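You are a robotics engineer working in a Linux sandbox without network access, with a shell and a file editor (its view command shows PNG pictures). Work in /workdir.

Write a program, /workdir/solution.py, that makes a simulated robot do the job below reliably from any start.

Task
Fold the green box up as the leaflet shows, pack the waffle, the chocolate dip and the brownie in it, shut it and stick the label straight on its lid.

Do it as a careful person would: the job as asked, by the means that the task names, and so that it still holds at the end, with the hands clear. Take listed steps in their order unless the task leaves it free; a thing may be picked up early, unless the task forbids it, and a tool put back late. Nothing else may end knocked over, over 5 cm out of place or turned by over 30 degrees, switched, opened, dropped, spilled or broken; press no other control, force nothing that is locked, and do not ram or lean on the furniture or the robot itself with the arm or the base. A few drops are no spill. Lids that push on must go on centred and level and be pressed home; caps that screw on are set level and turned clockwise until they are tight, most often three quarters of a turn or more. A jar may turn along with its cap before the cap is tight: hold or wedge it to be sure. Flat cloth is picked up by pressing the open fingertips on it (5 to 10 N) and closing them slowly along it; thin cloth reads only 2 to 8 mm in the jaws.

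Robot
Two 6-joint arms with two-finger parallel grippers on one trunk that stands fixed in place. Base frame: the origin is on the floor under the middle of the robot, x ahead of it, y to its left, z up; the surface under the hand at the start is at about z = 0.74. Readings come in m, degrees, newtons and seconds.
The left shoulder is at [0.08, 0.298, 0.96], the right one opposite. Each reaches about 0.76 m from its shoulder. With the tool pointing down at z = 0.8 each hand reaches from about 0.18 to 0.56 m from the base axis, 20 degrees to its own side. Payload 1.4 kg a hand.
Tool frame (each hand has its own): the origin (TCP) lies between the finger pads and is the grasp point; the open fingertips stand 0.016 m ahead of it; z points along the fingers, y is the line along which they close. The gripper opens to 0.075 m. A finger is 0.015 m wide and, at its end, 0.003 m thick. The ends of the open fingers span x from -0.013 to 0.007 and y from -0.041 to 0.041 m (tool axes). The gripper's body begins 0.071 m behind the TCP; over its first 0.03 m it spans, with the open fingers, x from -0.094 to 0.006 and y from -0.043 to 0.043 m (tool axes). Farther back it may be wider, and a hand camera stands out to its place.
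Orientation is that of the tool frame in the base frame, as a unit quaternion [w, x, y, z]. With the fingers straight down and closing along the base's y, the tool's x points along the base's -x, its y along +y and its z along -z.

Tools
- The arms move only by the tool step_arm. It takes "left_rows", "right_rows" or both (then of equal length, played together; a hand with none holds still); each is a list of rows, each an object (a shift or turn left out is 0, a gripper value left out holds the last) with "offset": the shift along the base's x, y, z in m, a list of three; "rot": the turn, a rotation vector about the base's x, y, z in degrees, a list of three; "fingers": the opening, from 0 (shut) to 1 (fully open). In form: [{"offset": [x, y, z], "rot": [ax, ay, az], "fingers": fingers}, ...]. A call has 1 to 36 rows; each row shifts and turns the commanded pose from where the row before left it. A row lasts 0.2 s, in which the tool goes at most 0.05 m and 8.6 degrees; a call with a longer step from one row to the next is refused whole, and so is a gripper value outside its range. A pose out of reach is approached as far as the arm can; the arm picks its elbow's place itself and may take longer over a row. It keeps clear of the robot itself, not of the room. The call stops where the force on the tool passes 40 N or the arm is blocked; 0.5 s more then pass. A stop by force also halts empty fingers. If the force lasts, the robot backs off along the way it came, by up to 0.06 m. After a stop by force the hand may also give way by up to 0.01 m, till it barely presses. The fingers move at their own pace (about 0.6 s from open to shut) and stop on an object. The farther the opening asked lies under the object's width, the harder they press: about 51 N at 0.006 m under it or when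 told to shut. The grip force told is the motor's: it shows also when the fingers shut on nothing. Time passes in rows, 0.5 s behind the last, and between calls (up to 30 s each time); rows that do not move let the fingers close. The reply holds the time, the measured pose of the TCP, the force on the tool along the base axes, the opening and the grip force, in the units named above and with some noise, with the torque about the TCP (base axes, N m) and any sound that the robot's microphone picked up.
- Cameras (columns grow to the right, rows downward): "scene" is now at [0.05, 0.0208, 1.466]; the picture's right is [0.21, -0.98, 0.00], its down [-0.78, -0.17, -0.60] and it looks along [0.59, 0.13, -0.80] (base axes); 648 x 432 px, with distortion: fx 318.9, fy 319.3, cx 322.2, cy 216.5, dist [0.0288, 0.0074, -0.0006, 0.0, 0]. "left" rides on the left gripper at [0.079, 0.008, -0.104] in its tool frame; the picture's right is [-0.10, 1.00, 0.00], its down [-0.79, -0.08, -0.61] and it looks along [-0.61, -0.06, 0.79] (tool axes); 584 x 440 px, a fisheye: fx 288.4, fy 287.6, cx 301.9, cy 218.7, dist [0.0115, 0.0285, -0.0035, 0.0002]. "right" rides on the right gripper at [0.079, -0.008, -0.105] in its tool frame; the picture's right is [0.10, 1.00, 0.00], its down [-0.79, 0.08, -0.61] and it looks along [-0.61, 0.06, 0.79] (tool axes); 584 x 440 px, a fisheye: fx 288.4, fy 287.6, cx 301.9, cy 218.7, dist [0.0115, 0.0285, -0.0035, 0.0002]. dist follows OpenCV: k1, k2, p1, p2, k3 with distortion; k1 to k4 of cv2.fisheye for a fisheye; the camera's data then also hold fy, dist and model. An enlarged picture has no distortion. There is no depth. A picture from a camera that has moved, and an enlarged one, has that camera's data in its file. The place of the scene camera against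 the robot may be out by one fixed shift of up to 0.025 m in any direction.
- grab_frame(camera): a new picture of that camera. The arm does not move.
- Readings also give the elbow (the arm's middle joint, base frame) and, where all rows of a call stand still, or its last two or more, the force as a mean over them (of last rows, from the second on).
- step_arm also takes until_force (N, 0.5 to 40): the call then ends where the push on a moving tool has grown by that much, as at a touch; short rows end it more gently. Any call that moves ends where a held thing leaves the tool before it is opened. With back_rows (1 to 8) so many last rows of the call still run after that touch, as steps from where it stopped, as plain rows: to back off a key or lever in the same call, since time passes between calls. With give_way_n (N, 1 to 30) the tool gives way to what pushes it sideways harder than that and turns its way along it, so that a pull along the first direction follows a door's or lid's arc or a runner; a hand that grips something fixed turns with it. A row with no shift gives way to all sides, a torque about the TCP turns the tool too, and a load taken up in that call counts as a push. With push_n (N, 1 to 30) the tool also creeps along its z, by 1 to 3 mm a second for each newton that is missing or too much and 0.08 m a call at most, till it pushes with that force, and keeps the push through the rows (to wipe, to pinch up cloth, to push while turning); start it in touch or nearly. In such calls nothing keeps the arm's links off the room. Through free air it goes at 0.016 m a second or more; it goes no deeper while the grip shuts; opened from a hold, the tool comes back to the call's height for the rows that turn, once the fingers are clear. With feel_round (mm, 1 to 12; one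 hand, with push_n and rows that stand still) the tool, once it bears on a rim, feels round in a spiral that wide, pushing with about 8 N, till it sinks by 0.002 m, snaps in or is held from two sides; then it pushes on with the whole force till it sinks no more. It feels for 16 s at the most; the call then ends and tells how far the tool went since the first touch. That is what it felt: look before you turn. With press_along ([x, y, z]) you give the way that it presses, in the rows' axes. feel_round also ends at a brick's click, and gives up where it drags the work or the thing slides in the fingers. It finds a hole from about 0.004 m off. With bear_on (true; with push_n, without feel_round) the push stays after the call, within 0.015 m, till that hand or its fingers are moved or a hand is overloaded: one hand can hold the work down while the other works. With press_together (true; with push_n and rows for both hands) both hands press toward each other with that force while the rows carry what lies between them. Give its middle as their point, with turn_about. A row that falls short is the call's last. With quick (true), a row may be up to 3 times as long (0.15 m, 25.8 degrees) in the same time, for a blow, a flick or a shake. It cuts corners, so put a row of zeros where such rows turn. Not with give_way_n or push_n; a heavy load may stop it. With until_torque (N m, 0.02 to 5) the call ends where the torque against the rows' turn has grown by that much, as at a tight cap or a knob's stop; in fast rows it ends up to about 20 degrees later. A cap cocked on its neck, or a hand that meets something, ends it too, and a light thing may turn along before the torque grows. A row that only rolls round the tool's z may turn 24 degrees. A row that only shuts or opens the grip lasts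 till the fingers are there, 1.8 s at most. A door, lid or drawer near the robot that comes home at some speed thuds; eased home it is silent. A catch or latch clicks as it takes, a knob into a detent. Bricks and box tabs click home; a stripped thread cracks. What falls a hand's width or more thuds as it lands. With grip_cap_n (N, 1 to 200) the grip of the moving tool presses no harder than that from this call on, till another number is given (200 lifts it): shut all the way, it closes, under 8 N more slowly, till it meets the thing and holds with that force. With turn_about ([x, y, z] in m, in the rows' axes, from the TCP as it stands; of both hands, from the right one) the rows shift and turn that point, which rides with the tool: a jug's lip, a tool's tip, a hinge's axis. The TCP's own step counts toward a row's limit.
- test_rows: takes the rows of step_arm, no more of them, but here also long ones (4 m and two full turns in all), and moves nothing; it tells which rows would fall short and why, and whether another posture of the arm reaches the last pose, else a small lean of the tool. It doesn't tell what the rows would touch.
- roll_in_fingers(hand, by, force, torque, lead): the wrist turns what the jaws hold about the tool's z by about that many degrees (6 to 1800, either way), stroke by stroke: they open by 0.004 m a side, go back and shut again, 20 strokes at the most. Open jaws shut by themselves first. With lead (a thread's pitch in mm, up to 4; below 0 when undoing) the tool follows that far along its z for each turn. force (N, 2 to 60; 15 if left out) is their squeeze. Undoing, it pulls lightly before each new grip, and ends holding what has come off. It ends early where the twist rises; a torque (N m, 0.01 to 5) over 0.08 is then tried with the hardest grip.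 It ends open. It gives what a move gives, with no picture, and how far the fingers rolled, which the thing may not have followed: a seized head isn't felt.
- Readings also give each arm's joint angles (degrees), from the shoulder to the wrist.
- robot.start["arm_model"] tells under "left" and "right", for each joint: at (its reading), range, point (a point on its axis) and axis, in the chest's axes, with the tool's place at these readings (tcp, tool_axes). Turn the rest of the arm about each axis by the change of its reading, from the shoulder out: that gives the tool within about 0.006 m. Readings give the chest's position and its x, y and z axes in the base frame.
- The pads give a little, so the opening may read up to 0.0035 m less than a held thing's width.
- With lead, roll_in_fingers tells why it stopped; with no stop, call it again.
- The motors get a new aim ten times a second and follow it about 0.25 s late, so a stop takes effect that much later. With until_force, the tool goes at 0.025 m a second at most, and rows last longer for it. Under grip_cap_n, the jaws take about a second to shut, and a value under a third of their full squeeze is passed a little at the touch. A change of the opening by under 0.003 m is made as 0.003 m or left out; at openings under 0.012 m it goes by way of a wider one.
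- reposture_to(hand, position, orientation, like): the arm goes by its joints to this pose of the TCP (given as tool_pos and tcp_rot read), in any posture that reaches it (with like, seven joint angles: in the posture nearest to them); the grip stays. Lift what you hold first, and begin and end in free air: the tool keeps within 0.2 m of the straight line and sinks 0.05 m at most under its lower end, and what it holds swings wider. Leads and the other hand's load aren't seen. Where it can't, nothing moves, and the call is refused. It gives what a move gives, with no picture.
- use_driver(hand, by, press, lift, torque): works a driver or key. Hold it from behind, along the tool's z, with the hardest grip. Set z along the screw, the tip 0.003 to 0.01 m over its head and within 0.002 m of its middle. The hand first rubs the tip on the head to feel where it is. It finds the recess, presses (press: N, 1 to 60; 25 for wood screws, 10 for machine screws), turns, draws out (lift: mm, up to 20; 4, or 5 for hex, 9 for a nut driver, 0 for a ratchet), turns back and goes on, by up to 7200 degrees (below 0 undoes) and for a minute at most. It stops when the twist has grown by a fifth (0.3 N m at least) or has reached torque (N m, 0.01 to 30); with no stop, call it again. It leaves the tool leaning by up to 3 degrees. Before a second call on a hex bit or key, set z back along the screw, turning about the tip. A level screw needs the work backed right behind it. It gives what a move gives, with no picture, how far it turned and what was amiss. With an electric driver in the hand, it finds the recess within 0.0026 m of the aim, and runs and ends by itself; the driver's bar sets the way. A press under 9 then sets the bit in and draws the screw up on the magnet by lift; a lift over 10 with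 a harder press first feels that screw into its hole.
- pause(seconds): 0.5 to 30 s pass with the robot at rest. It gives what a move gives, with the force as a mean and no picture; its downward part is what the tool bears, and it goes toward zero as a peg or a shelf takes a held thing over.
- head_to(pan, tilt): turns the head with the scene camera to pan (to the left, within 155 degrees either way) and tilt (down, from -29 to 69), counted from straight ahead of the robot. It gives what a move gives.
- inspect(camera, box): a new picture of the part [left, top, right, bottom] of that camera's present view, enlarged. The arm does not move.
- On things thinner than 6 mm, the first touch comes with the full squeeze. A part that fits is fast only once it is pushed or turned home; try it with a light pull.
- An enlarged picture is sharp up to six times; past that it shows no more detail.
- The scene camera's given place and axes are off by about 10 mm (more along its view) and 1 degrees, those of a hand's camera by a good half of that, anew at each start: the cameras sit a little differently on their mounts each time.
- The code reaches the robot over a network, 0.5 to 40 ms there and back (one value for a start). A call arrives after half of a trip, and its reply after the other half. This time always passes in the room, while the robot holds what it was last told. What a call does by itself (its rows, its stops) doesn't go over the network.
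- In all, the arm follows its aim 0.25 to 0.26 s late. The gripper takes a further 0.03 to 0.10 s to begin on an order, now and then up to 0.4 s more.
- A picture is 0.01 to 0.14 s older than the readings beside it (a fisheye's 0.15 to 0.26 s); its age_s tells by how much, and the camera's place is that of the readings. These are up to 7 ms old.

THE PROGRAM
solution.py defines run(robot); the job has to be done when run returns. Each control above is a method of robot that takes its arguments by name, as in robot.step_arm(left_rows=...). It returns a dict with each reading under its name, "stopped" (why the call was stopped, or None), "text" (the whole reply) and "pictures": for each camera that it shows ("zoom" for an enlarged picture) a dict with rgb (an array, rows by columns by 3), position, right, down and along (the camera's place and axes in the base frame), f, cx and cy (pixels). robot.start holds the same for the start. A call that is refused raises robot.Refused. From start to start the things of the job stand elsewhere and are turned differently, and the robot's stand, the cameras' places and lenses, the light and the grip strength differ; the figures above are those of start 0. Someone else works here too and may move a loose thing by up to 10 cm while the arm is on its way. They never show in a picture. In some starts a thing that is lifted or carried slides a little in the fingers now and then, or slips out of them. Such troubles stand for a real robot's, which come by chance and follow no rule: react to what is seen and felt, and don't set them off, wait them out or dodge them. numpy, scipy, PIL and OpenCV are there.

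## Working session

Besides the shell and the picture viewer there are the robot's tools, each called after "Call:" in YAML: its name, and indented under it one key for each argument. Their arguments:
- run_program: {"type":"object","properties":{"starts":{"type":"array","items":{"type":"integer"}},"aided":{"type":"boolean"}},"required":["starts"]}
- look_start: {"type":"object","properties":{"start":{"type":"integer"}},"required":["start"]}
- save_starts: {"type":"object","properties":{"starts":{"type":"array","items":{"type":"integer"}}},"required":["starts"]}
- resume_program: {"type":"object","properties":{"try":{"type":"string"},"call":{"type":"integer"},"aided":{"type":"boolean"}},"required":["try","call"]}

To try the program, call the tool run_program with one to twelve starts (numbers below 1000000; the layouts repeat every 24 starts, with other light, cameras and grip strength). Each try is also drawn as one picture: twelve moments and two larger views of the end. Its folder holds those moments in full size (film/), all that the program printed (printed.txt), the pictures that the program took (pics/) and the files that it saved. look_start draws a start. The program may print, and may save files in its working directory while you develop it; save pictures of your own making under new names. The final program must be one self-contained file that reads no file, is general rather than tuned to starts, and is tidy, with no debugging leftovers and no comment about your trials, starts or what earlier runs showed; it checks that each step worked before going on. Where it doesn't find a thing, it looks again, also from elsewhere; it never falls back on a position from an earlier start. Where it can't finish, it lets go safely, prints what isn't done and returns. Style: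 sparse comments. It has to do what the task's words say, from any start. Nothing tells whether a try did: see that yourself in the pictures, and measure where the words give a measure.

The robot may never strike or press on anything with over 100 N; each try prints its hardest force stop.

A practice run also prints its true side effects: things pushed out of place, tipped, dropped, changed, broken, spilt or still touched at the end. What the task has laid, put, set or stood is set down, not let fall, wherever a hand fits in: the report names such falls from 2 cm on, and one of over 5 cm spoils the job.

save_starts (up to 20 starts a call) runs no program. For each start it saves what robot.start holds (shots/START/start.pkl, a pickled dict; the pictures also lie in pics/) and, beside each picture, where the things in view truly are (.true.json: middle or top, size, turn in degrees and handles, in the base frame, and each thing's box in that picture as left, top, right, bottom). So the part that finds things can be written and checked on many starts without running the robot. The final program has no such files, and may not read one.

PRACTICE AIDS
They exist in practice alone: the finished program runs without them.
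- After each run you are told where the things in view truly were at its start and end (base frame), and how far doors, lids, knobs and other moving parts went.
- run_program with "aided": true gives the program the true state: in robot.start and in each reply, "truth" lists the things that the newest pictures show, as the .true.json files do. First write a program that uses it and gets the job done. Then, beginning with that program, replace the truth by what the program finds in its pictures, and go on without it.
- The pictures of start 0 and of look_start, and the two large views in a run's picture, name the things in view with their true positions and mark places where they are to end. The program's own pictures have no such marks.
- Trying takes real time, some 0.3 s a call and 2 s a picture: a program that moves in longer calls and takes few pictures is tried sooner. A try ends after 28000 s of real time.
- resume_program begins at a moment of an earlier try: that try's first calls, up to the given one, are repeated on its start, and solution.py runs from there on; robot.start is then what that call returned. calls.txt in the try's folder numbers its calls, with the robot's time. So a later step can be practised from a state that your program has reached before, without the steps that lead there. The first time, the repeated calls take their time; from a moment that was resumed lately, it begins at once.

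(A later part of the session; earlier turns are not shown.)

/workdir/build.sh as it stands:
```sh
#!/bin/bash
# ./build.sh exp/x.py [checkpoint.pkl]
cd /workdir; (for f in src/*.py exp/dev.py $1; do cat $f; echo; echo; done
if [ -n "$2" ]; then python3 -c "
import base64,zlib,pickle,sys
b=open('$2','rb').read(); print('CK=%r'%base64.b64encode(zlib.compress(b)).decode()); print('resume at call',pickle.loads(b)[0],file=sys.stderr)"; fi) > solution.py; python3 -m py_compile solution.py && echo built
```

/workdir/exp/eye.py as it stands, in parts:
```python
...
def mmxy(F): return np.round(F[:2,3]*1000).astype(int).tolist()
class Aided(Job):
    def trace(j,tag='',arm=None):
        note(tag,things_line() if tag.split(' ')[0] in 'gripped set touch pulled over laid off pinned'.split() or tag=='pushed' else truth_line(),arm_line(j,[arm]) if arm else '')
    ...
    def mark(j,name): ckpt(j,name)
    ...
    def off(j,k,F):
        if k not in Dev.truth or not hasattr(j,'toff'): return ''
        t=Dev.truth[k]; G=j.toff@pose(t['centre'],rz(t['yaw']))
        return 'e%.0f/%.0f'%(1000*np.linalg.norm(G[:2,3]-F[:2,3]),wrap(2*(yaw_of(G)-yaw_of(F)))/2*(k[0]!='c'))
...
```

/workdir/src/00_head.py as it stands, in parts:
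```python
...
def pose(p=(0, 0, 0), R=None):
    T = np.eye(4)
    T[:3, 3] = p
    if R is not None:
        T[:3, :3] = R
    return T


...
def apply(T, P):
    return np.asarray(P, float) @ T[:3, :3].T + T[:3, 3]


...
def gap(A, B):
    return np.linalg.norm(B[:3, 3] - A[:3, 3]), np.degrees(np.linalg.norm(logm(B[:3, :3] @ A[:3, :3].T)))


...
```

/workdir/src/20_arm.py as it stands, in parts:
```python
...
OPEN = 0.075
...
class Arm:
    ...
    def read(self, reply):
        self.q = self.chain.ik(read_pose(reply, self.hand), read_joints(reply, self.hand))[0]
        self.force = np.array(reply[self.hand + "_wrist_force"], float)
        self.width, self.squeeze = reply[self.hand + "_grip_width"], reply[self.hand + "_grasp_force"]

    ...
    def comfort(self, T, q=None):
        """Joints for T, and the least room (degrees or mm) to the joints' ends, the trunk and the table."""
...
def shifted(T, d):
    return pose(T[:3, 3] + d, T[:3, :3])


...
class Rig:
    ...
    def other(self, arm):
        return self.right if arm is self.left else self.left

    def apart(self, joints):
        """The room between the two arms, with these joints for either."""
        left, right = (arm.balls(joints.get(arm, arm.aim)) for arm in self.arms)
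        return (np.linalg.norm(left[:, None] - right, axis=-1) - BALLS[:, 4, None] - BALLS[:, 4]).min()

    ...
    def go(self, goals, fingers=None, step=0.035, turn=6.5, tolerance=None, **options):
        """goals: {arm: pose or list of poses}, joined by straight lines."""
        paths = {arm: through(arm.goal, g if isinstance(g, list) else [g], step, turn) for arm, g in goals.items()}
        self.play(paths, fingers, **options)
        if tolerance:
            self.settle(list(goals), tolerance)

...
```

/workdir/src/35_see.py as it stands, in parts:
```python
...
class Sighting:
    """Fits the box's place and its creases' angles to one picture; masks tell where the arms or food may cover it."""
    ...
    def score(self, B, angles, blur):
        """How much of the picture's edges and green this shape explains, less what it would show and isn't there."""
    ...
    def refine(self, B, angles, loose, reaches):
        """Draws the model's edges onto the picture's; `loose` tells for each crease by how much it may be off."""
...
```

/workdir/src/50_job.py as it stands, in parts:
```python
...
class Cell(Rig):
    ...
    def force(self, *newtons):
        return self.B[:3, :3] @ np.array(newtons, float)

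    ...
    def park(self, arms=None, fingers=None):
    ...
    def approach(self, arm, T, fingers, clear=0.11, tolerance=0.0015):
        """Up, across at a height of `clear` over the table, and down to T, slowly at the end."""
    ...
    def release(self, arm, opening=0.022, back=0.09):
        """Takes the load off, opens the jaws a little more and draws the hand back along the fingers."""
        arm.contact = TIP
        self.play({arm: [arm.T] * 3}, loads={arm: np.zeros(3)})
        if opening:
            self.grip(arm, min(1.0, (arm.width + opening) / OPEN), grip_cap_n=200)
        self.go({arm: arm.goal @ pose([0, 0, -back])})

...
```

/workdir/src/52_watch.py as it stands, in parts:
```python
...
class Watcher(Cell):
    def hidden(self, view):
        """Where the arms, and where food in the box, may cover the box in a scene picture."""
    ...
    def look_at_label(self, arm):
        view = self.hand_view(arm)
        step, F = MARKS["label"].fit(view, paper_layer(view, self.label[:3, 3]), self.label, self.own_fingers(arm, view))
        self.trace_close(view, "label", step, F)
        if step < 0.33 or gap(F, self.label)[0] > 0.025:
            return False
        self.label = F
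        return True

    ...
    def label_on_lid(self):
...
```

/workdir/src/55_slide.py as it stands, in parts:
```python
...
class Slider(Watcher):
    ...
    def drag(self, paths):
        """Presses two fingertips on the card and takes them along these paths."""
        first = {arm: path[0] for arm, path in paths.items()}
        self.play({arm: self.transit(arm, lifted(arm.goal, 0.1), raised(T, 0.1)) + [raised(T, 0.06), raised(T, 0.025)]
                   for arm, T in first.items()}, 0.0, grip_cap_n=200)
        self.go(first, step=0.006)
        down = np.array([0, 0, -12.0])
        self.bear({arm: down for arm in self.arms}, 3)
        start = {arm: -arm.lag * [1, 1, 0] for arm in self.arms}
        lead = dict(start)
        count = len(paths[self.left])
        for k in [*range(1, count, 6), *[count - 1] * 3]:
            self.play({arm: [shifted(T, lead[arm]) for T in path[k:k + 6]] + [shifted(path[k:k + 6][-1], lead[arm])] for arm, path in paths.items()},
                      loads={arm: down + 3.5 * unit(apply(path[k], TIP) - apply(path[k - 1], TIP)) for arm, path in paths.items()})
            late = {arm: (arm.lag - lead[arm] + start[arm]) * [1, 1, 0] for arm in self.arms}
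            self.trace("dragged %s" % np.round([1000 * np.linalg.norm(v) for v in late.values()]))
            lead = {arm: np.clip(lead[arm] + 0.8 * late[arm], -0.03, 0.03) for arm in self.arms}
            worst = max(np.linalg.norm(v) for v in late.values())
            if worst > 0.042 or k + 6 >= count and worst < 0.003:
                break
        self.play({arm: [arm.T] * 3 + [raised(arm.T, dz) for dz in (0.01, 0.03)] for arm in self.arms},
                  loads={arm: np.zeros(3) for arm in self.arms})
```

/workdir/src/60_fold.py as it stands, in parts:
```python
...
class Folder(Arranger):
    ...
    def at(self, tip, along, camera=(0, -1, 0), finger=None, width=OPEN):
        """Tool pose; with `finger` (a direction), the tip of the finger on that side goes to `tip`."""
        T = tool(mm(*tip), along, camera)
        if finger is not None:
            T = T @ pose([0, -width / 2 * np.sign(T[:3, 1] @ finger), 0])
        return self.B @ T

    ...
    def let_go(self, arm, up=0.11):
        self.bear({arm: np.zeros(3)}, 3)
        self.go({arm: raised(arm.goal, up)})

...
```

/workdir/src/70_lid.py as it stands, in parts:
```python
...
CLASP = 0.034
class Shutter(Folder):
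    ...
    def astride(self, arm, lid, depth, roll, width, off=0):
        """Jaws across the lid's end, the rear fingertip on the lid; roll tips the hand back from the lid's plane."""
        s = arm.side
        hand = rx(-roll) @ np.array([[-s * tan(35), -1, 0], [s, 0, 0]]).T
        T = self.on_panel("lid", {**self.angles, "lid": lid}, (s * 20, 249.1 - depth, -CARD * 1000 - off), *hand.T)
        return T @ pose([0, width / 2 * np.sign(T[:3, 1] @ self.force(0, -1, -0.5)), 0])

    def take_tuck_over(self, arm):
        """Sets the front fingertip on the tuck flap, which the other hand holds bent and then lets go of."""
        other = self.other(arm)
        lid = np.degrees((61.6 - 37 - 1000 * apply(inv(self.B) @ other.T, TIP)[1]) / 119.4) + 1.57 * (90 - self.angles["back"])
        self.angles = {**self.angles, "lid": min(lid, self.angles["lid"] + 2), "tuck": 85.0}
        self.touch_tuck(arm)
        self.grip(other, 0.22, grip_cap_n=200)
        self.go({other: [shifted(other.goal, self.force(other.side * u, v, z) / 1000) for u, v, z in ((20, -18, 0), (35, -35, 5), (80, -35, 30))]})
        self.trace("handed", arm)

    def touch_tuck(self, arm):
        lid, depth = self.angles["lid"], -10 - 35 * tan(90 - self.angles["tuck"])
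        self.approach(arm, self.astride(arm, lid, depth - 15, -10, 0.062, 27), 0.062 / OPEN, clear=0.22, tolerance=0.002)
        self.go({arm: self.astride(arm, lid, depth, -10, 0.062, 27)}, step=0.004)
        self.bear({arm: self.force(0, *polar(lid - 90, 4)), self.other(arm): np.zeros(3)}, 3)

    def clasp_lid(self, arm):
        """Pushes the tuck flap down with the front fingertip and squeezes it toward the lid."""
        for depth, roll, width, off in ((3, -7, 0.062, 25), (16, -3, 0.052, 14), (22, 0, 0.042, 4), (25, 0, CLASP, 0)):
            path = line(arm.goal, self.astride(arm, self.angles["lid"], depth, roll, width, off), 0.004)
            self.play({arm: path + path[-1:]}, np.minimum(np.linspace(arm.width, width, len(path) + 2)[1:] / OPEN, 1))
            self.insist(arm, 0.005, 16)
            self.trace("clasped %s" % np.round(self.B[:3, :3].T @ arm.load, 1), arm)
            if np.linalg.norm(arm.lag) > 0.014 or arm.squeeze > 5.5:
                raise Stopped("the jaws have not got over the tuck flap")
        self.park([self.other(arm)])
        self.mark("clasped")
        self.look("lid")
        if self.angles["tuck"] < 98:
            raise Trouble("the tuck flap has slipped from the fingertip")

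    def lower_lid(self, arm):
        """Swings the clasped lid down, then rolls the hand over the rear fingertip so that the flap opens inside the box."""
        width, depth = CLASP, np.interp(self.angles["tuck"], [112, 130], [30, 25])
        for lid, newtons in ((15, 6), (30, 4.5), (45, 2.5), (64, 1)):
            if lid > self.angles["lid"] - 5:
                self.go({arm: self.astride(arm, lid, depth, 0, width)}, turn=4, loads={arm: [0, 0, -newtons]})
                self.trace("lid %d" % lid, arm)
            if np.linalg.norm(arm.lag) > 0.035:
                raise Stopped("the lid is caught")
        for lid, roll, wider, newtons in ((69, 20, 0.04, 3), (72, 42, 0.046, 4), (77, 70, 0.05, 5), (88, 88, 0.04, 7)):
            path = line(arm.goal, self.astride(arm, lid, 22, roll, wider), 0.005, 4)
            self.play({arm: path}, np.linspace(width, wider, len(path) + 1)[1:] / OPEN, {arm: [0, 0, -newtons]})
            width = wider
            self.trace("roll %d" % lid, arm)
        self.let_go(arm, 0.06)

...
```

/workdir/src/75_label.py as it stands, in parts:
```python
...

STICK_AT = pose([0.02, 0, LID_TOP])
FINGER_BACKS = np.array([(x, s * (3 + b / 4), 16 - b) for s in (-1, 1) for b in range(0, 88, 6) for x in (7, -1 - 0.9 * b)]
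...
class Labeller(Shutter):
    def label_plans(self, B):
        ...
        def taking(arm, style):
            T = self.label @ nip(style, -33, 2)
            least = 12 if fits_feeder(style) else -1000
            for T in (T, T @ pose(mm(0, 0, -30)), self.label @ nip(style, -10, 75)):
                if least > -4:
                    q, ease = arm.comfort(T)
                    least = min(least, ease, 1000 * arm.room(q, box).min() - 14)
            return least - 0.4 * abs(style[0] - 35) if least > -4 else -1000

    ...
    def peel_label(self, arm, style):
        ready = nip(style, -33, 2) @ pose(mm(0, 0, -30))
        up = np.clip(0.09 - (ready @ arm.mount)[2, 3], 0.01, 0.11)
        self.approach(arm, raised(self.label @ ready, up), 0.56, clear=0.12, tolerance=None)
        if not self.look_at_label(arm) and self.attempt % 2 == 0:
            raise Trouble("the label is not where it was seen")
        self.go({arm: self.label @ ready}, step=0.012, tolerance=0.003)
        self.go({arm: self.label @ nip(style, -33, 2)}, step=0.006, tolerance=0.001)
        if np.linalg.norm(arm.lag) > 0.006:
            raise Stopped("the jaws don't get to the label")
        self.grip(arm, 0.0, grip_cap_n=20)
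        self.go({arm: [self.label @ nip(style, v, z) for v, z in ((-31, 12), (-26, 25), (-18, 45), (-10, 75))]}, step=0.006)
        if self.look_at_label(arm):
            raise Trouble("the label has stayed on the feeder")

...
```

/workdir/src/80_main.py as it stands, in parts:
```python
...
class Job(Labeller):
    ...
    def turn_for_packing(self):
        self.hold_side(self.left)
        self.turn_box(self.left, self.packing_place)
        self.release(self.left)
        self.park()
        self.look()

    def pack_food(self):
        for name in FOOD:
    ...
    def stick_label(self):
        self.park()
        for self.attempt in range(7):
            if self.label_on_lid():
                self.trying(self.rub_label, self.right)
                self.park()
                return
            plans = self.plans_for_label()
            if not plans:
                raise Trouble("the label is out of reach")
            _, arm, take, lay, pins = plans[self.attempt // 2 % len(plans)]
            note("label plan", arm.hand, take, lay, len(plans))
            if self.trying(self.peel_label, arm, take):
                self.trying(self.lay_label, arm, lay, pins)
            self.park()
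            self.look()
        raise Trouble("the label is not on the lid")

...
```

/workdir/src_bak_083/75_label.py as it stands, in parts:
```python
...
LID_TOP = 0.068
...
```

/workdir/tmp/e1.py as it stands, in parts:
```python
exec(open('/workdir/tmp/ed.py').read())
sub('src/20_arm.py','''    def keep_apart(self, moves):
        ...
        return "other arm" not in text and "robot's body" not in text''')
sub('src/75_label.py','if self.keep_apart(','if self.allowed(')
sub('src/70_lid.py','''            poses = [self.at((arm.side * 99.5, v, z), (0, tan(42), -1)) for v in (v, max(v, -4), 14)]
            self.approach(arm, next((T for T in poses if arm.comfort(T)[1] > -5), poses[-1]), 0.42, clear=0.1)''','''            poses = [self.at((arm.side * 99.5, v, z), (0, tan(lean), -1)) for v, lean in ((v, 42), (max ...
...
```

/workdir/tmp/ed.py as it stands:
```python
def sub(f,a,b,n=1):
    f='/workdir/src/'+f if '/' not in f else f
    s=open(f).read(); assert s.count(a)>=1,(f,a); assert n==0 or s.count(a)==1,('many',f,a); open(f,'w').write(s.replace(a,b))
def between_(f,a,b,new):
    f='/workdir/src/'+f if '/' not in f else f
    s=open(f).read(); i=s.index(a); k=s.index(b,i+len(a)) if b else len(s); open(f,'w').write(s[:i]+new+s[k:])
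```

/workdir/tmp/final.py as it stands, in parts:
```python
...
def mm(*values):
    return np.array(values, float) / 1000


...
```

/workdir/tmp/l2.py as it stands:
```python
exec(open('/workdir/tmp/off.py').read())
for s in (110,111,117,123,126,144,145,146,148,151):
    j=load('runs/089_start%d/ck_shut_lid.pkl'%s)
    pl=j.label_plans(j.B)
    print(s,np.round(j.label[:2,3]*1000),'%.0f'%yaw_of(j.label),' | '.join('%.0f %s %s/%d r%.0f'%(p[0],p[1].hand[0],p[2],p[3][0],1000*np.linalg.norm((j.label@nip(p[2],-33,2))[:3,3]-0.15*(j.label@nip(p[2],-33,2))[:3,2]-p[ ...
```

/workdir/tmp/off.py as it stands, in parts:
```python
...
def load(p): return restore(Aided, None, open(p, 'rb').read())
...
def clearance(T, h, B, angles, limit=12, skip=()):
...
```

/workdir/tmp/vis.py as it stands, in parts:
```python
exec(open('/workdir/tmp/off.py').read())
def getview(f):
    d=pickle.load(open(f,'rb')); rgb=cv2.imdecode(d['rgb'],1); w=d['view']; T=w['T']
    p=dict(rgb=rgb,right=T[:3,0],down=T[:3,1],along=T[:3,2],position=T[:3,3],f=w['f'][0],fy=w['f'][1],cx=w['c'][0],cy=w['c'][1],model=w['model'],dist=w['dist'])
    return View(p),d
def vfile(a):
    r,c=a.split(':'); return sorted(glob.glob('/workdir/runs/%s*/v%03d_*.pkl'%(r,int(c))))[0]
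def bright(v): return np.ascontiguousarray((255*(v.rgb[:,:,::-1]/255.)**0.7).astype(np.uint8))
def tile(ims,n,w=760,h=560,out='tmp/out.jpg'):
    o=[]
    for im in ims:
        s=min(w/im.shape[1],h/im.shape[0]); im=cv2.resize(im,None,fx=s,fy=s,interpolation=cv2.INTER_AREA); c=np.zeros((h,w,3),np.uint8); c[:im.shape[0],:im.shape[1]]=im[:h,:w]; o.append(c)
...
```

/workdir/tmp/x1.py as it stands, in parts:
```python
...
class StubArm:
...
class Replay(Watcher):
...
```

```bash
cd /workdir && python3 - <<'E'
exec(open('/workdir/tmp/ed.py').read())
sub('70_lid.py','''np.interp(self.angles["tuck"], [112, 130], [30, 25])
        for lid, newtons in ((15, 6), (30, 4.5), (45, 2.5), (64, 1)):''','''np.interp(self.angles["tuck"], [112, 128], [31, 25])
        for lid, newtons in ((15, 4), (30, 3.5), (45, 2.5), (64, 1)):''')
sub('70_lid.py','((69, 20, 0.04, 3), (72, 42, 0.046, 4), (77, 70, 0.05, 5), (88, 88, 0.04, 7))','((69, 20, 0.04, 3), (72, 42, 0.048, 4), (77, 70, 0.06, 5), (88, 88, 0.062, 7))')
sub('70_lid.py','''    def touch_tuck(self, arm):
        lid, depth''','''    def back_up(self, arm):
        """Sets the fingertips behind the back wall, so that the box can't be pushed away."""
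        def tip(v):
            return self.at((-arm.side * 10, v, 24), (-arm.side * 0.5, -0.25, -1), (arm.side, 0, 0))

        self.approach(arm, tip(84), 0.0, clear=0.2, tolerance=0.003)
        self.go({arm: tip(65)}, step=0.004, tolerance=0.002)
        self.trace("backed", arm)

    def touch_tuck(self, arm, backing=0):
        lid, depth''')
sub('70_lid.py','self.other(arm): np.zeros(3)}, 3)','self.other(arm): self.force(0, -backing, 0)}, 3)')
sub('70_lid.py','''        self.park([self.other(arm)])
        self.mark("clasped")''','''        if self.other(arm).load.any():
            self.release(self.other(arm), 0)
        self.park([self.other(arm)])
        self.mark("clasped")''')
sub('80_main.py','''            self.touch_tuck(arm)
        else:''','''            self.back_up(other)
            self.touch_tuck(arm, 2)
        else:''')
sub('55_slide.py','worst > 0.042','worst > 0.031')
sub('52_watch.py','if step < 0.33 or gap(F, self.label)[0] > 0.025:','if step < 0.15 + 14 * gap(F, self.label)[0] or gap(F, self.label)[0] > 0.025:')
sub('75_label.py','STICK_AT = pose([0.02, 0, LID_TOP])','STICK_AT = pose([0.02, -0.004, LID_TOP])')
sub('75_label.py','''            return least - 0.4 * abs(style[0] - 35) if least > -4 else -1000''','''            reach = np.linalg.norm(apply(T, mm(0, 0, -150)) - arm.chain.points[1])
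            return least - 0.4 * abs(style[0] - 35) - 250 * max(0, reach - 0.52) if least > -4 else -1000''')
sub('75_label.py','self.attempt % 2 == 0:','self.attempt < 3:')
sub('80_main.py','''        self.park()
        for self.attempt in range(7):
            if self.label_on_lid():''','''        self.park()
        tried = []
        for self.attempt in range(7):
            if self.label_on_lid():''')
sub('80_main.py','''plans[self.attempt // 2 % len(plans)]
''','''max(plans, key=lambda plan: plan[0] - sum(3 + 4 * (t == plan[2]) for a, t in tried if a is plan[1]))
            tried.append((arm, take))
''')
E
cat > exp/half.py <<'E'
_lower = Aided.lower_lid
def lower_half(j, arm):
    if getattr(j, 'halved', 0) >= HALVES: return _lower(j, arm)
    j.halved = getattr(j, 'halved', 0) + 1
    for lid, newtons in ((15, 4), (30, 3.5), (45, 2.5), (64, 1)):
        if lid > j.angles["lid"] - 5:
            j.go({arm: j.astride(arm, lid, 25, 0, CLASP)}, turn=4, loads={arm: [0, 0, -newtons]})
    for lid, roll, wider, newtons in ((69, 20, 0.04, 3), (72, 42, 0.048, 4), (76, 70, 0.06, 3)):
        j.go({arm: j.astride(arm, lid, 22, roll, wider)}, wider / OPEN, step=0.005, turn=4, loads={arm: [0, 0, -newtons]})
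    j.trace('halved', arm)
    j.let_go(arm, 0.06)
Aided.lower_lid = lower_half
HALVES = 1
E
echo "FROM='shut_lid';TO='shut_lid'" > exp/only.py; ./build.sh "exp/eye.py exp/half.py exp/only.py" runs/089_start149/ck_fold_wings.pkl; OMP_NUM_THREADS=1 python3 tmp/l2.py | cut -c1-150
cat > tmp/b1.py <<'E'
exec(open('/workdir/tmp/off.py').read())
j=load('runs/089_start149/ck_fold_wings.pkl'); j.angles.update(lid=47,tuck=88); L,R=j.arms
for lean in (0.1,0.25,0.4):
  for cam in ((-1,0,0),(0,-1,0),(0,1,0),(-1,-1,0),(-1,1,0)):
    T=j.at((10,65,24),(0.5,-lean,-1),cam); q,e=L.comfort(T); TR=j.astride(R,47,25,0,CLASP); qr=R.comfort(TR)[0]
    print(lean,cam,'%.0f'%e,'apart %.0f'%(1000*j.apart({L:q,R:qr})),clearance(T,0,j.B,j.angles))
E
OMP_NUM_THREADS=1 python3 tmp/b1.py
```

```text
built
110 [ 412. -375.] -92 -3 r (40, 45, 1)/42 r288 | -4 r (60, 15, -1)/35 r245 | -7 r (60, -15, -1)/35 r223 | -8 r (60, 0, -1)/35 r227
111 [ 384. -391.] -96 1 r (40, 45, 1)/42 r265 | 1 r (40, 30, 1)/42 r223 | -3 r (40, 60, 1)/42 r309 | -3 r (60, -30, -1)/35 r213
117 [ 620. -361.] -76 13 r (40, -15, -1)/35 r392 | 13 r (30, 0, -1)/35 r397 | 7 r (20, 15, -1)/35 r422
123 [ 323. -371.] -101 -8 r (60, -30, -1)/35 r166 | -23 l (30, -45, -1)/50 r538 | -24 l (60, -60, 1)/50 r541 | -26 l (60, -75, 1)/50 r543
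126 [ 304. -197.] -96 -8 l (60, -15, 1)/35 r460 | -11 r (60, -15, -1)/35 r189 | -13 l (60, -75, 1)/42 r389 | -15 l (60, -30, 1)/42 r424
144 [ 397. -278.] -86 5 r (60, -30, -1)/35 r232 | 4 l (40, -30, 1)/42 r536 | 0 r (40, 45, 1)/42 r241 | 0 l (40, -45, 1)/42 r508
145 [ 462. -301.] -122 13 r (40, -30, -1)/35 r349 | 13 r (40, -15, -1)/35 r305 | 13 r (40, 0, -1)/35 r265 | 5 r (60, 15, -1)/35 r264
146 [ 388. -414.] -120 5 r (60, -15, -1)/35 r240 | -3 r (60, 0, -1)/35 r224 | -9 r (60, 15, -1)/35 r222 | -10 r (40, 60, 1)/35 r276
148 [ 496. -453.] -99 9 r (50, -15, -1)/35 r305 | 8 r (50, 15, -1)/35 r331 | 8 r (50, 0, -1)/35 r311 | 2 r (40, -30, -1)/35 r298
151 [ 529. -222.] -91 13 r (40, -15, -1)/35 r323 | 10 r (40, 0, -1)/35 r305 | 9 r (50, 15, -1)/35 r320 | 7 l (40, -30, 1)/42 r531
0.1 (-1, 0, 0) 16 apart 15 f-/back -0, f-/lid -1, f+/back 1, f+/lid 6, body/lid 2, cam/lid 10, cam/wingL 10
0.1 (0, -1, 0) -16 apart 49 f-/back -1, f-/lid -0, f+/back -1, f+/lid 0, cam/lid -1, cam/tuck 8
0.1 (0, 1, 0) -77 apart -11 f-/back -1, f-/lid -1, f+/back -1, f+/lid -1, body/lid -1, body/tuck 7, body/wingL 8
0.1 (-1, -1, 0) -14 apart 44 f-/back -1, f-/lid -0, f+/back -1, f+/lid 1, cam/lid -0, cam/wingL -1
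0.1 (-1, 1, 0) 8 apart 6 f-/back -1, f-/lid -1, f+/back -1, f+/lid -1, body/lid -1, body/tuck 3
0.25 (-1, 0, 0) -24 apart 16 f-/back -1, f-/lid -1, f+/back 1
0.25 (0, -1, 0) -43 apart 49 f-/back -1, f-/lid 4, f+/back -1, f+/lid 6, cam/lid -1
0.25 (0, 1, 0) -85 apart -2 f-/back -1, f-/lid -1, f+/back -1, f+/lid -1, body/lid -1, body/wingL 3
0.25 (-1, -1, 0) -42 apart 47 f-/back -1, f-/lid -0, f+/back -1, f+/lid 8, cam/lid -1, cam/wingL 0
0.25 (-1, 1, 0) 5 apart 14 f-/back -1, f-/lid -1, f+/back -1, f+/lid -1, body/lid -0
0.4 (-1, 0, 0) -50 apart 10 f-/back -1, f-/lid 3, f+/back 1
0.4 (0, -1, 0) -68 apart 50 f-/back -1, f-/lid 9, f+/back -1, f+/lid 12
0.4 (0, 1, 0) -94 apart -1 f-/back -1, f-/lid -1, f+/back -1, f+/lid -1, body/lid -0, body/wingL 8
0.4 (-1, -1, 0) -66 apart 53 f-/back -1, f-/lid 4, f+/back -0, cam/lid 9, cam/wingL 10
0.4 (-1, 1, 0) -21 apart 15 f-/back -1, f-/lid -0, f+/back -1, f+/lid 0resume at call 578
```

```bash
cd /workdir && cat > tmp/b1.py <<'E'
exec(open('/workdir/tmp/off.py').read())
j=load('runs/089_start149/ck_fold_wings.pkl'); j.angles.update(lid=47,tuck=88); L,R=j.arms
qs=[R.comfort(T)[0] for T in (j.astride(R,47,25,0,CLASP),j.astride(R,47,-25,-10,0.062,27),j.astride(R,47,3,-7,0.062,25))]
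for side in (0.5,0.9):
 for lean in (-0.1,0.05):
  for cam in ((-1,0,0),(-1,-0.4,0),(-1,-0.8,0)):
    T=j.at((5,72,50),(side,-lean,-1),cam); q,e=L.comfort(T); T2=shifted(T,[0.04,0,0])
    print(side,lean,cam,'%.0f %.0f'%(e,L.comfort(T2)[1]),'apart %.0f'%min(1000*j.apart({L:q,R:qr}) for qr in qs),clearance(T,0,j.B,j.angles))
E
OMP_NUM_THREADS=1 python3 tmp/b1.py
```

```text
0.5 -0.1 (-1, 0, 0) 39 18 apart 4 f-/back -1, f-/lid -0, f+/back 7, f+/lid 7, body/lid 10
0.5 -0.1 (-1, -0.4, 0) 32 2 apart 42 f-/back -1, f-/lid -1, f+/back 4, f+/lid 4, cam/lid 2, cam/wingL 3
0.5 -0.1 (-1, -0.8, 0) 27 -12 apart 37 f-/back -1, f-/lid -1, f+/back 2, f+/lid 2, cam/lid -1, cam/wingL -1
0.5 0.05 (-1, 0, 0) 19 -23 apart 22 f-/back 1, f-/lid 1, f+/back 9, f+/lid 10
0.5 0.05 (-1, -0.4, 0) 5 -35 apart 49 f-/back -1, f-/lid 0, f+/back 6, f+/lid 7
0.5 0.05 (-1, -0.8, 0) -11 -41 apart 46 f-/back -1, f-/lid -0, f+/back 4, f+/lid 5, cam/lid 1, cam/wingL -0
0.9 -0.1 (-1, 0, 0) 37 34 apart 13 f-/back -1, f-/lid -1, f+/back 7, f+/lid 7, body/lid 0
0.9 -0.1 (-1, -0.4, 0) 36 22 apart 50 f-/back -1, f-/lid -1, f+/back 4, f+/lid 4, body/lid 11, cam/wingL 9
0.9 -0.1 (-1, -0.8, 0) 36 15 apart 62 f-/back -1, f-/lid -1, f+/back 2, f+/lid 2, cam/lid 7, cam/wingL 0
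0.9 0.05 (-1, 0, 0) 33 12 apart 29 f-/back -1, f-/lid -0, f+/back 9, f+/lid 10, body/lid 11
0.9 0.05 (-1, -0.4, 0) 27 -14 apart 66 f-/back -1, f-/lid -1, f+/back 5, f+/lid 7, cam/lid 10, cam/wingL 9
0.9 0.05 (-1, -0.8, 0) 21 -23 apart 68 f-/back -1, f-/lid -1, f+/back 4, f+/lid 5, cam/lid 0, cam/wingL -1
```

```bash
cd /workdir && python3 - <<'E'
exec(open('/workdir/tmp/ed.py').read())
sub('70_lid.py','self.at((-arm.side * 10, v, 24), (-arm.side * 0.5, -0.25, -1), (arm.side, 0, 0))','self.at((-arm.side * 20, v, 50), (-arm.side * 0.9, 0.03, -1), (arm.side, -0.35, 0))')
sub('70_lid.py','tip(84)','tip(92)')
sub('70_lid.py','tip(65)','tip(73)')
E
./build.sh "exp/eye.py exp/half.py exp/only.py" runs/089_start149/ck_fold_wings.pkl
```

```text
built
resume at call 578
```

Call:
resume_program:
  try: "089_start149"
  call: 578
  aided: true

```text
start 149: the program ran to its end; ended at 1248 s after 117 calls; force stops 0; side effects: none; picture: runs/090_start149/film.png
truly, at the start (base frame, m): green box middle [0.42, 0.042, 0.741], turned -87.0 degrees; waffle middle [0.511, 0.356, 0.749], turned 88.0 degrees; green box inside top [0.424, 0.042, 0.743], turned -87.0 degrees; chocolate dip middle [0.608, 0.376, 0.748], turned 37.0 degrees; brownie middle [0.407, 0.443, 0.748], turned 129.0 degrees; label middle [0.521, -0.252, 0.815], turned -119.0 degrees; label feeder middle [0.554, -0.271, 0.777], turned -119.0 degrees; green box right inner wall middle [0.43, -0.169, 0.741], turned to 0.0 degrees (shut 90.0, open 0.0); green box right wall top middle [0.429, -0.133, 0.741], turned to 0.0 degrees (shut 90.0, open 0.0); green box right front ear middle [0.332, -0.09, 0.741], turned to -0.0 degrees (shut 90.0, open 0.0); green box right outer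 wall middle [0.427, -0.095, 0.741], turned to 0.0 degrees (shut 90.0, open 0.0); green box left inner wall middle [0.409, 0.253, 0.741], turned to 0.0 degrees (shut 90.0, open 0.0)
truly, at the end (base frame, m): green box middle [0.558, 0.041, 0.741], turned -64.0 degrees; green box inside top [0.561, 0.043, 0.743], turned -64.0 degrees; brownie middle [0.515, 0.063, 0.751], turned 116.0 degrees; label middle [0.521, -0.252, 0.815], turned -119.0 degrees; label feeder middle [0.554, -0.271, 0.777], turned -119.0 degrees
truly, parts that move: green box right inner wall turns from 90 (shut) to 0 (open) degrees: 0 at the start, 0 to 111.8 on the way, 90.2 at the end; green box right wall top turns from 90 (shut) to 0 (open) degrees: 0 at the start, 0 to 93.2 on the way, 89.2 at the end; green box right front ear turns from 90 (shut) to 0 (open) degrees: -0 at the start, -78.9 to 172 on the way, 89.5 at the end; green box right outer wall turns from 90 (shut) to 0 (open) degrees: 0 at the start, 0 to 90.9 on the way, 89.6 at the end; green box left inner wall turns from 90 (shut) to 0 (open) degrees: 0 at the start, 0 to 111.6 on the way, 94.7 at the end; green box left wall top turns from 90 (shut) to 0 (open) degrees: 0 at the start, -0.2 to 99.2 on the way, 84.6 at the end; green box left front ear turns from 90 (shut) to 0 (open) degrees: -0 at the start, -78.9 to 172 on the way, 89.6 at the end; green box left outer wall turns from 90 (shut) to 0 (open) degrees: 0 at the start, -0.9 to 90.5 on the way, 89.6 at the end
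```

```bash
cd /workdir; cat > tmp/lid.sh <<'E'
#!/bin/bash
awk '/== shut_lid/{f=1} /== stick_label/{f=0} f' /workdir/runs/$1/log.txt | grep -v "route\|CKPT\|\] aim" | sed -e 's/ [FB]=[0-9]*//g' -e 's/ [a-vx-z]*[LR]=[0-9]*//g' -e 's/, 0.74[0-9]\]/]/' -e 's/  */ /g' | cut -c1-175
E
chmod +x tmp/lid.sh; tmp/lid.sh 090_start149 | head -60
```

```text
[578] == shut_lid cpu 1
[582] pinched box [0.448, 0.016] -91 tilt 0 | lid=3 tuck=1 wL=87 wR=87 l tip [-50.6 58. 221.2] err [-0.6 1.7 -3.1] F [-0. 1. -0.] g33.2 w2
[584] swung box [0.448, 0.016] -91 tilt 0 | tuck=86 wL=87 wR=87 l tip [-53.4 20.6 189.5] err [-3.4 0.3 -1.8] F [-3. -0. 6.] g33.1 w2
[594] handed box [0.449, 0.015] -92 tilt 0 | lid=3 tuck=86 wL=87 wR=87 r tip [ 22.1 47.6 191.6] err [ 2.1 -6.6 -3.4] F [-1. -0. 3.] g0.1 w62
[597] clasped [-0.5 1.7 -4.2] box [0.45, 0.015] -92 tilt 0 | lid=3 tuck=103 wL=87 wR=87 r tip [ 21.6 49.7 178.7] err [ 1.6 -2.9 -1.7] F [ 2. -4. 3.] g0.1 w62
[598] clasped [-0.5 1.7 -4.2] box [0.45, 0.015] -92 tilt 0 | lid=2 tuck=114 wL=87 wR=87 r tip [ 21.4 48.1 169.4] err [ 1.4 1.3 -0.2] F [ 2. -6. 2.] g0.2 w52
[599] clasped [-0.5 1.7 -4.2] box [0.45, 0.015] -92 tilt 0 | lid=2 tuck=121 wL=87 wR=87 r tip [ 21.2 45.7 164.1] err [ 1.2 3.7 -0.6] F [ 2. -5. 2.] g0.1 w42
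[600] clasped [-0.5 1.7 -4.2] box [0.45, 0.015] -92 tilt 0 | lid=4 tuck=129 wL=87 wR=87 r tip [ 21.2 42.9 157.3] err [ 1.2 0.7 -4.4] F [0. 0. 6.] g0.5 w34
[602] look lid tuck [443, 15] -92 lid=4/4 tuck=125/130 wL=92/87 wR=90 1026/210 
[609] halved box [0.438, 0.016] -91 tilt 0 | lid=65 tuck=105 wR=89 r tip [ 19.1 -51.8 91. ] err [-0.9 10.5 0.9] F [ 1. -1. 2.] g0.6 w60
[613] look lid tuck [429, 15] -92 lid=75 tuck=135 wL=90 wR=91 526/307 
[618] pressed box [0.482, 0.014] -79 tilt 0 | lid=73 tuck=83 wR=89 r tip [ 55.1 -57.1 31.9] err [ 25.1 -20.4 -36.1] F [-1. -2. 3.] g42.5 w0
[622] look lid tuck [481, 20] -79 lid=78 tuck=135 wL=90 wR=88 477/302 BAD
[624] look lid tuck [481, 20] -79 lid=71 tuck=133 wL=91/88 wR=87 634/191 
[630] pressed box [0.532, 0.032] -68 tilt 0 | lid=78 tuck=82 wR=89 r tip [ 48.1 -59.6 28.8] err [ 18.1 -22.9 -39.1] F [-1. 1. 3.] g42.6 w0
[634] look lid tuck [529, 37] -68 lid=46 tuck=86 wL=90 wR=87 799/110 
[639] backed box [0.535, 0.038] -67 tilt 0 | lid=44 wL=88 wR=88 l tip [19.9 72.4 50.2] err [-0.1 -0.6 0.2] F [ 4. 6. -0.] g39.6 w0
[648] clasped [0.2 0.9 0.1] box [0.535, 0.037] -66 tilt 0 | lid=41 tuck=113 wL=88 wR=88 r tip [ 20.7 -23. 140.7] err [ 0.7 -0.4 -2.4] F [ 0. -2. -1.] g0.4 w62
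[649] clasped [0.2 0.9 0.1] box [0.535, 0.037] -66 tilt 0 | lid=35 tuck=120 wR=88 r tip [ 19.4 -18.1 135.4] err [-0.6 1.1 4.1] F [ 0. -5. 1.] g0.2 w52
[652] clasped [ 0.3 1.8 -1.5] box [0.535, 0.037] -66 tilt 0 | lid=38 tuck=125 wR=88 r tip [ 18.3 -18.6 127.9] err [-1.7 0.7 3.4] F [-1. -2. 3.] g0.7 w42
[653] clasped [ 0.3 1.8 -1.5] box [0.535, 0.037] -66 tilt 0 | lid=42 tuck=131 wR=88 r tip [ 19. -19.2 122.5] err [-1. -2. 0.2] F [-0. -5. 3.] g0.5 w34
[657] look lid tuck [542, 40] -63 ERR[-3, -1, -1] lid=51/50 tuck=112/112 wL=89 wR=87 436/46 
[658] lid 64 box [0.564, 0.051] -60 tilt 0 | lid=71 tuck=104 wL=89 wR=89 r tip [ 18.6 -31.9 83.9] err [-1.4 -7.3 -9.1] F [-1. -1. 3.] g0.8 w34
[659] roll 69 box [0.563, 0.048] -61 tilt 0 | lid=71 tuck=103 wL=89 wR=89 r tip [ 20.8 -41.7 86.3] err [ 0.8 0.2 -3.1] F [-1. 2. -1.] g0.8 w40
[660] roll 72 box [0.561, 0.046] -61 tilt 0 | lid=77 tuck=100 wL=89 wR=89 r tip [ 22.4 -56.5 78.2] err [ 2.4 -5.1 -9.5] F [-0. -3. 3.] g0.8 w49
[661] roll 77 box [0.558, 0.042] -63 tilt 0 | lid=82 tuck=97 wL=89 wR=89 r tip [ 23.9 -64.4 77.1] err [ 3.9 -1.7 -10.8] F [-0. -5. 2.] g0.2 w61
[662] roll 88 box [0.558, 0.042] -63 tilt 0 | lid=83 tuck=96 wL=89 wR=89 r tip [ 24. -62.7 77.4] err [4. 3.9 4.3] F [ 0. -6. 8.] g0.0 w61
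[666] look lid tuck [551, 42] -64 lid=82 tuck=122 wL=90 wR=84 550/74 
[675] pressed box [0.558, 0.042] -63 tilt 0 | lid=84 tuck=96 wR=89 r tip [ 31.6 -36.8 76.3] err [ 1.6 -0.1 8.3] F [ 1. -1. 17.] g42.0 w0
[679] look lid tuck [551, 41] -64 lid=82 tuck=122 wL=94 wR=83 623/83 
[690] pressed box [0.558, 0.041] -64 tilt 0 | lid=91 tuck=88 wR=89 r tip [ 32.7 -33.7 64.6] err [ 2.7 3. -3.4] F [-0. -2. 13.] g42.6 w0
[694] look lid tuck [550, 41] -64 ERR[-3, 0, 0] lid=93 tuck=119 wL=96 wR=83 475/62 
[694] DONE
[695] end box [0.558, 0.041] -64 tilt 0 | 
[695] things w[576, 60, 752],-64,t0 c[552, -18, 751],53,t0 b[515, 63, 751],116,t0 l[521, -252, 815],-119,t0
```

```bash
cd /workdir && cat tmp/d1.py; OMP_NUM_THREADS=1 python3 tmp/d1.py 2 090_start149:613 090_start149:622 090_start149:634 090_start149:666
```

```text
# draw recorded closed-loop looks: d1.py N RUN:call ...
NOMAIN=1
exec(open('/workdir/tmp/x1.py').read())
ims=[]
for a in sys.argv[2:]:
    v,d=getview(vfile(a)); j=Replay(); j.B,j.angles=d['before']; j.locked=d['locked']; j.arms=[StubArm(*x) for x in d['arms']]
    s=Sighting(v,*j.hidden(v)); B,A=d['after']
    if os.environ.get('REDO'):
        t=time.time(); B,A,th,mi=s.fit(j.B,j.angles,[g.replace('tuck','lid tuck') if g=='tuck' else g for g in d['groups']],j.locked); print(a,'%.1fs'%(time.time()-t),{n:round(w) for n,w in A.items() if n not in j.locked},round(th),round(mi))
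    ims.append(draw(v,s,B,A,a))
tile(ims,int(sys.argv[1]),900,680)
```

View /workdir/tmp/out.jpg

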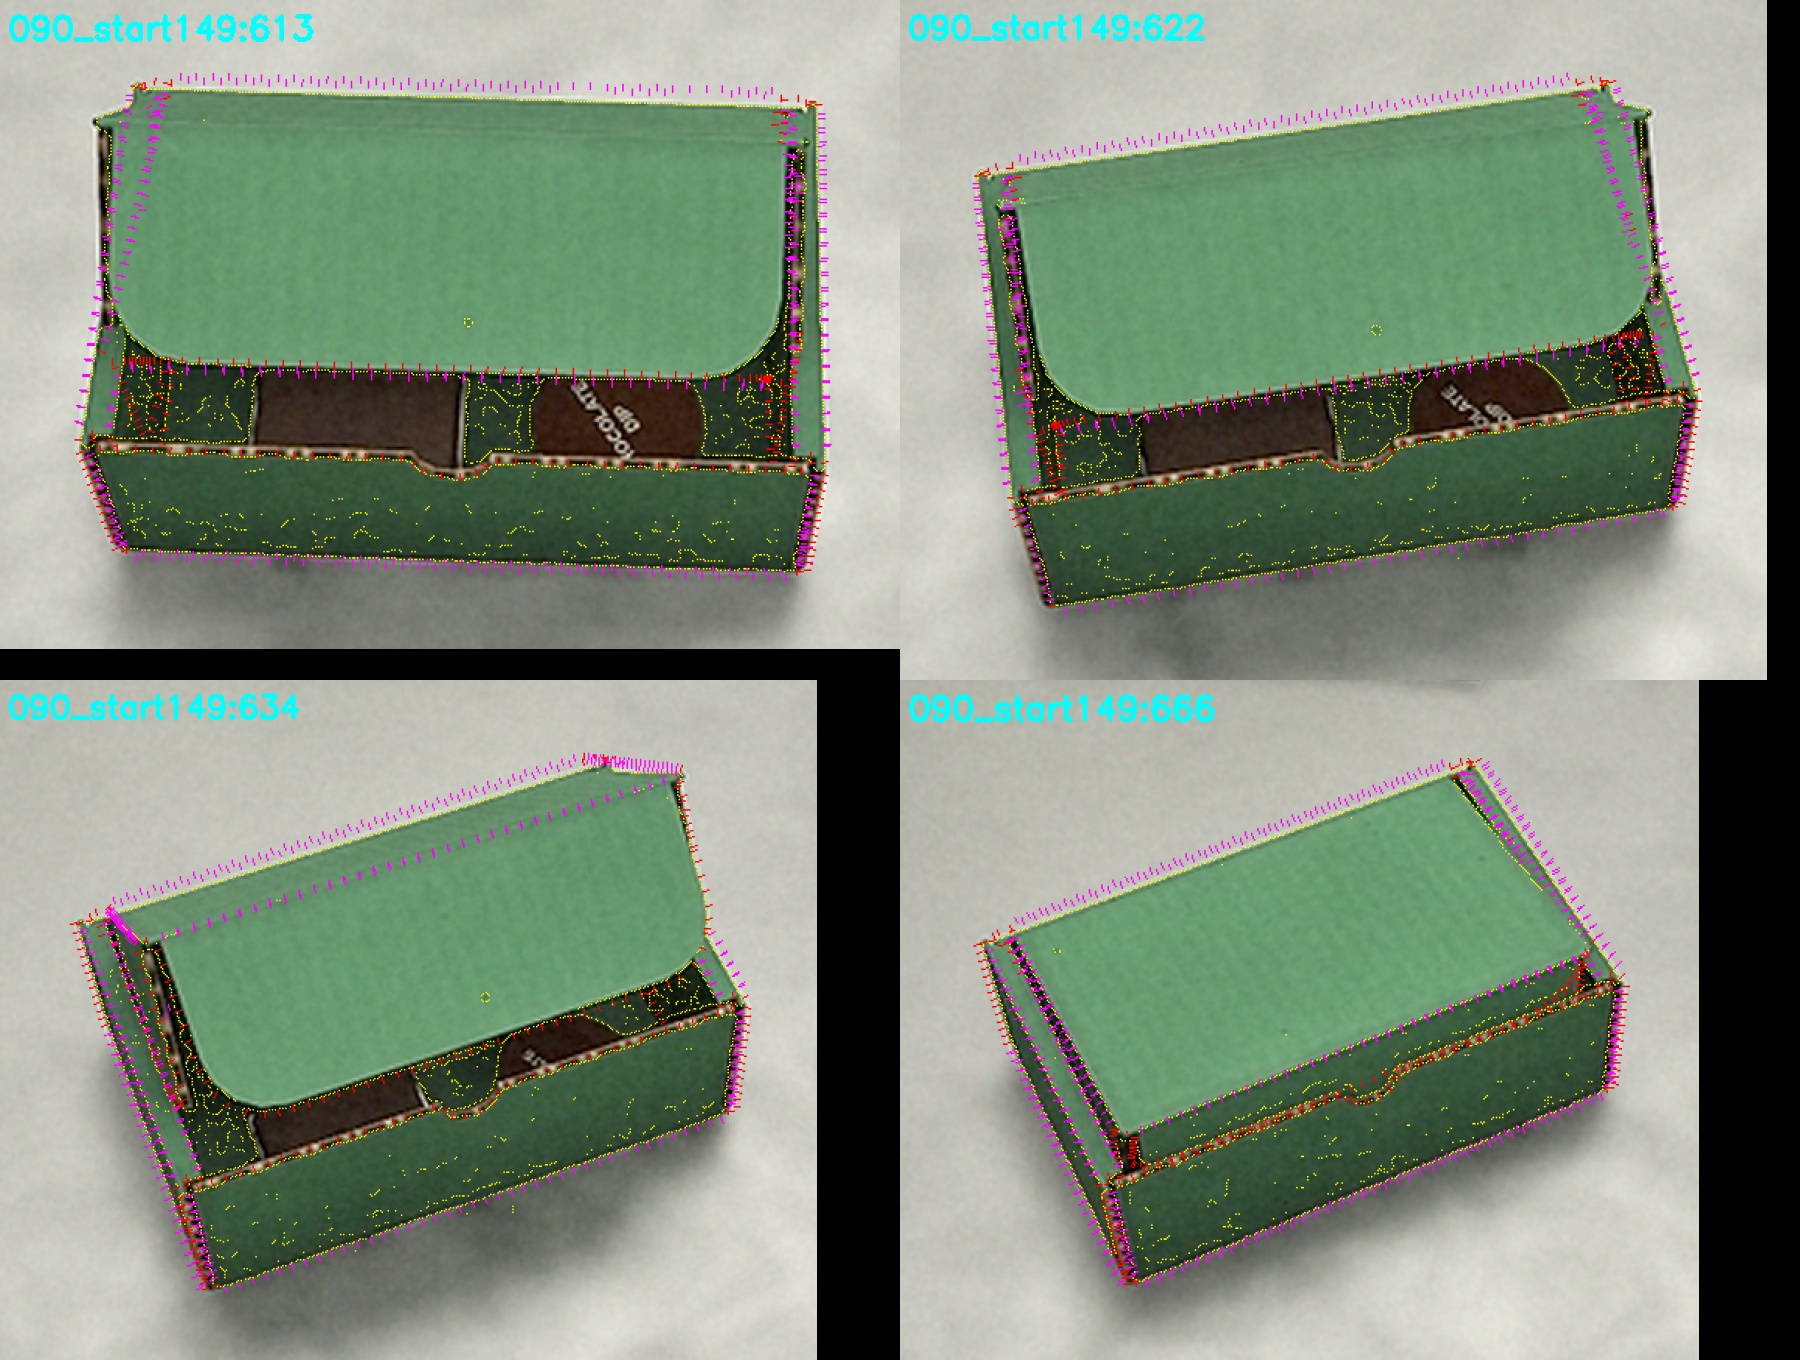

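```bash
cd /workdir && cat > tmp/d2.py <<'E'
NOMAIN=1
exec(open('/workdir/tmp/x1.py').read())
for a in sys.argv[1:]:
    v,d=getview(vfile(a)); j=Replay(); j.B,j.angles=d['before']; j.locked=d['locked']; j.arms=[StubArm(*x) for x in d['arms']]
    s=Sighting(v,*j.hidden(v)); B,A=d['after']
    B0,A0=s.refine(j.B,j.angles,{},(8,5,3))
    print(a,'before',mmxy(j.B),'first refine',mmxy(B0),'after',mmxy(B),'score %.0f'%s.score(B,A,1.2))
    for BB in (B0,B):
        tr=np.array(list(product(np.arange(-20,92,3),np.arange(-28,140,7)))); sc=np.array([s.score(BB,{**A,'lid':l,'tuck':t},3.5) for l,t in tr])
        print('  ',[(*tr[k],int(sc[k])) for k in np.argsort(-sc)[:12]])
    sh=s.refine(B,{**A,'lid':44,'tuck':85},{'lid':25,'tuck':25},(6,4,2.5)); print('   true',sh[1]['lid'],sh[1]['tuck'],s.score(*sh,1.2))
E
OMP_NUM_THREADS=1 python3 tmp/d2.py 090_start149:613 090_start149:622 090_start149:624 | sed -e 's/np.int64//g' -e 's/[()]//g'
```

```text
Traceback (most recent call last):
  File "/workdir/tmp/d2.py", line 7, in <module>
    print(a,'before',mmxy(j.B),'first refine',mmxy(B0),'after',mmxy(B),'score %.0f'%s.score(B,A,1.2))
                     ^^^^
NameError: name 'mmxy' is not defined
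```

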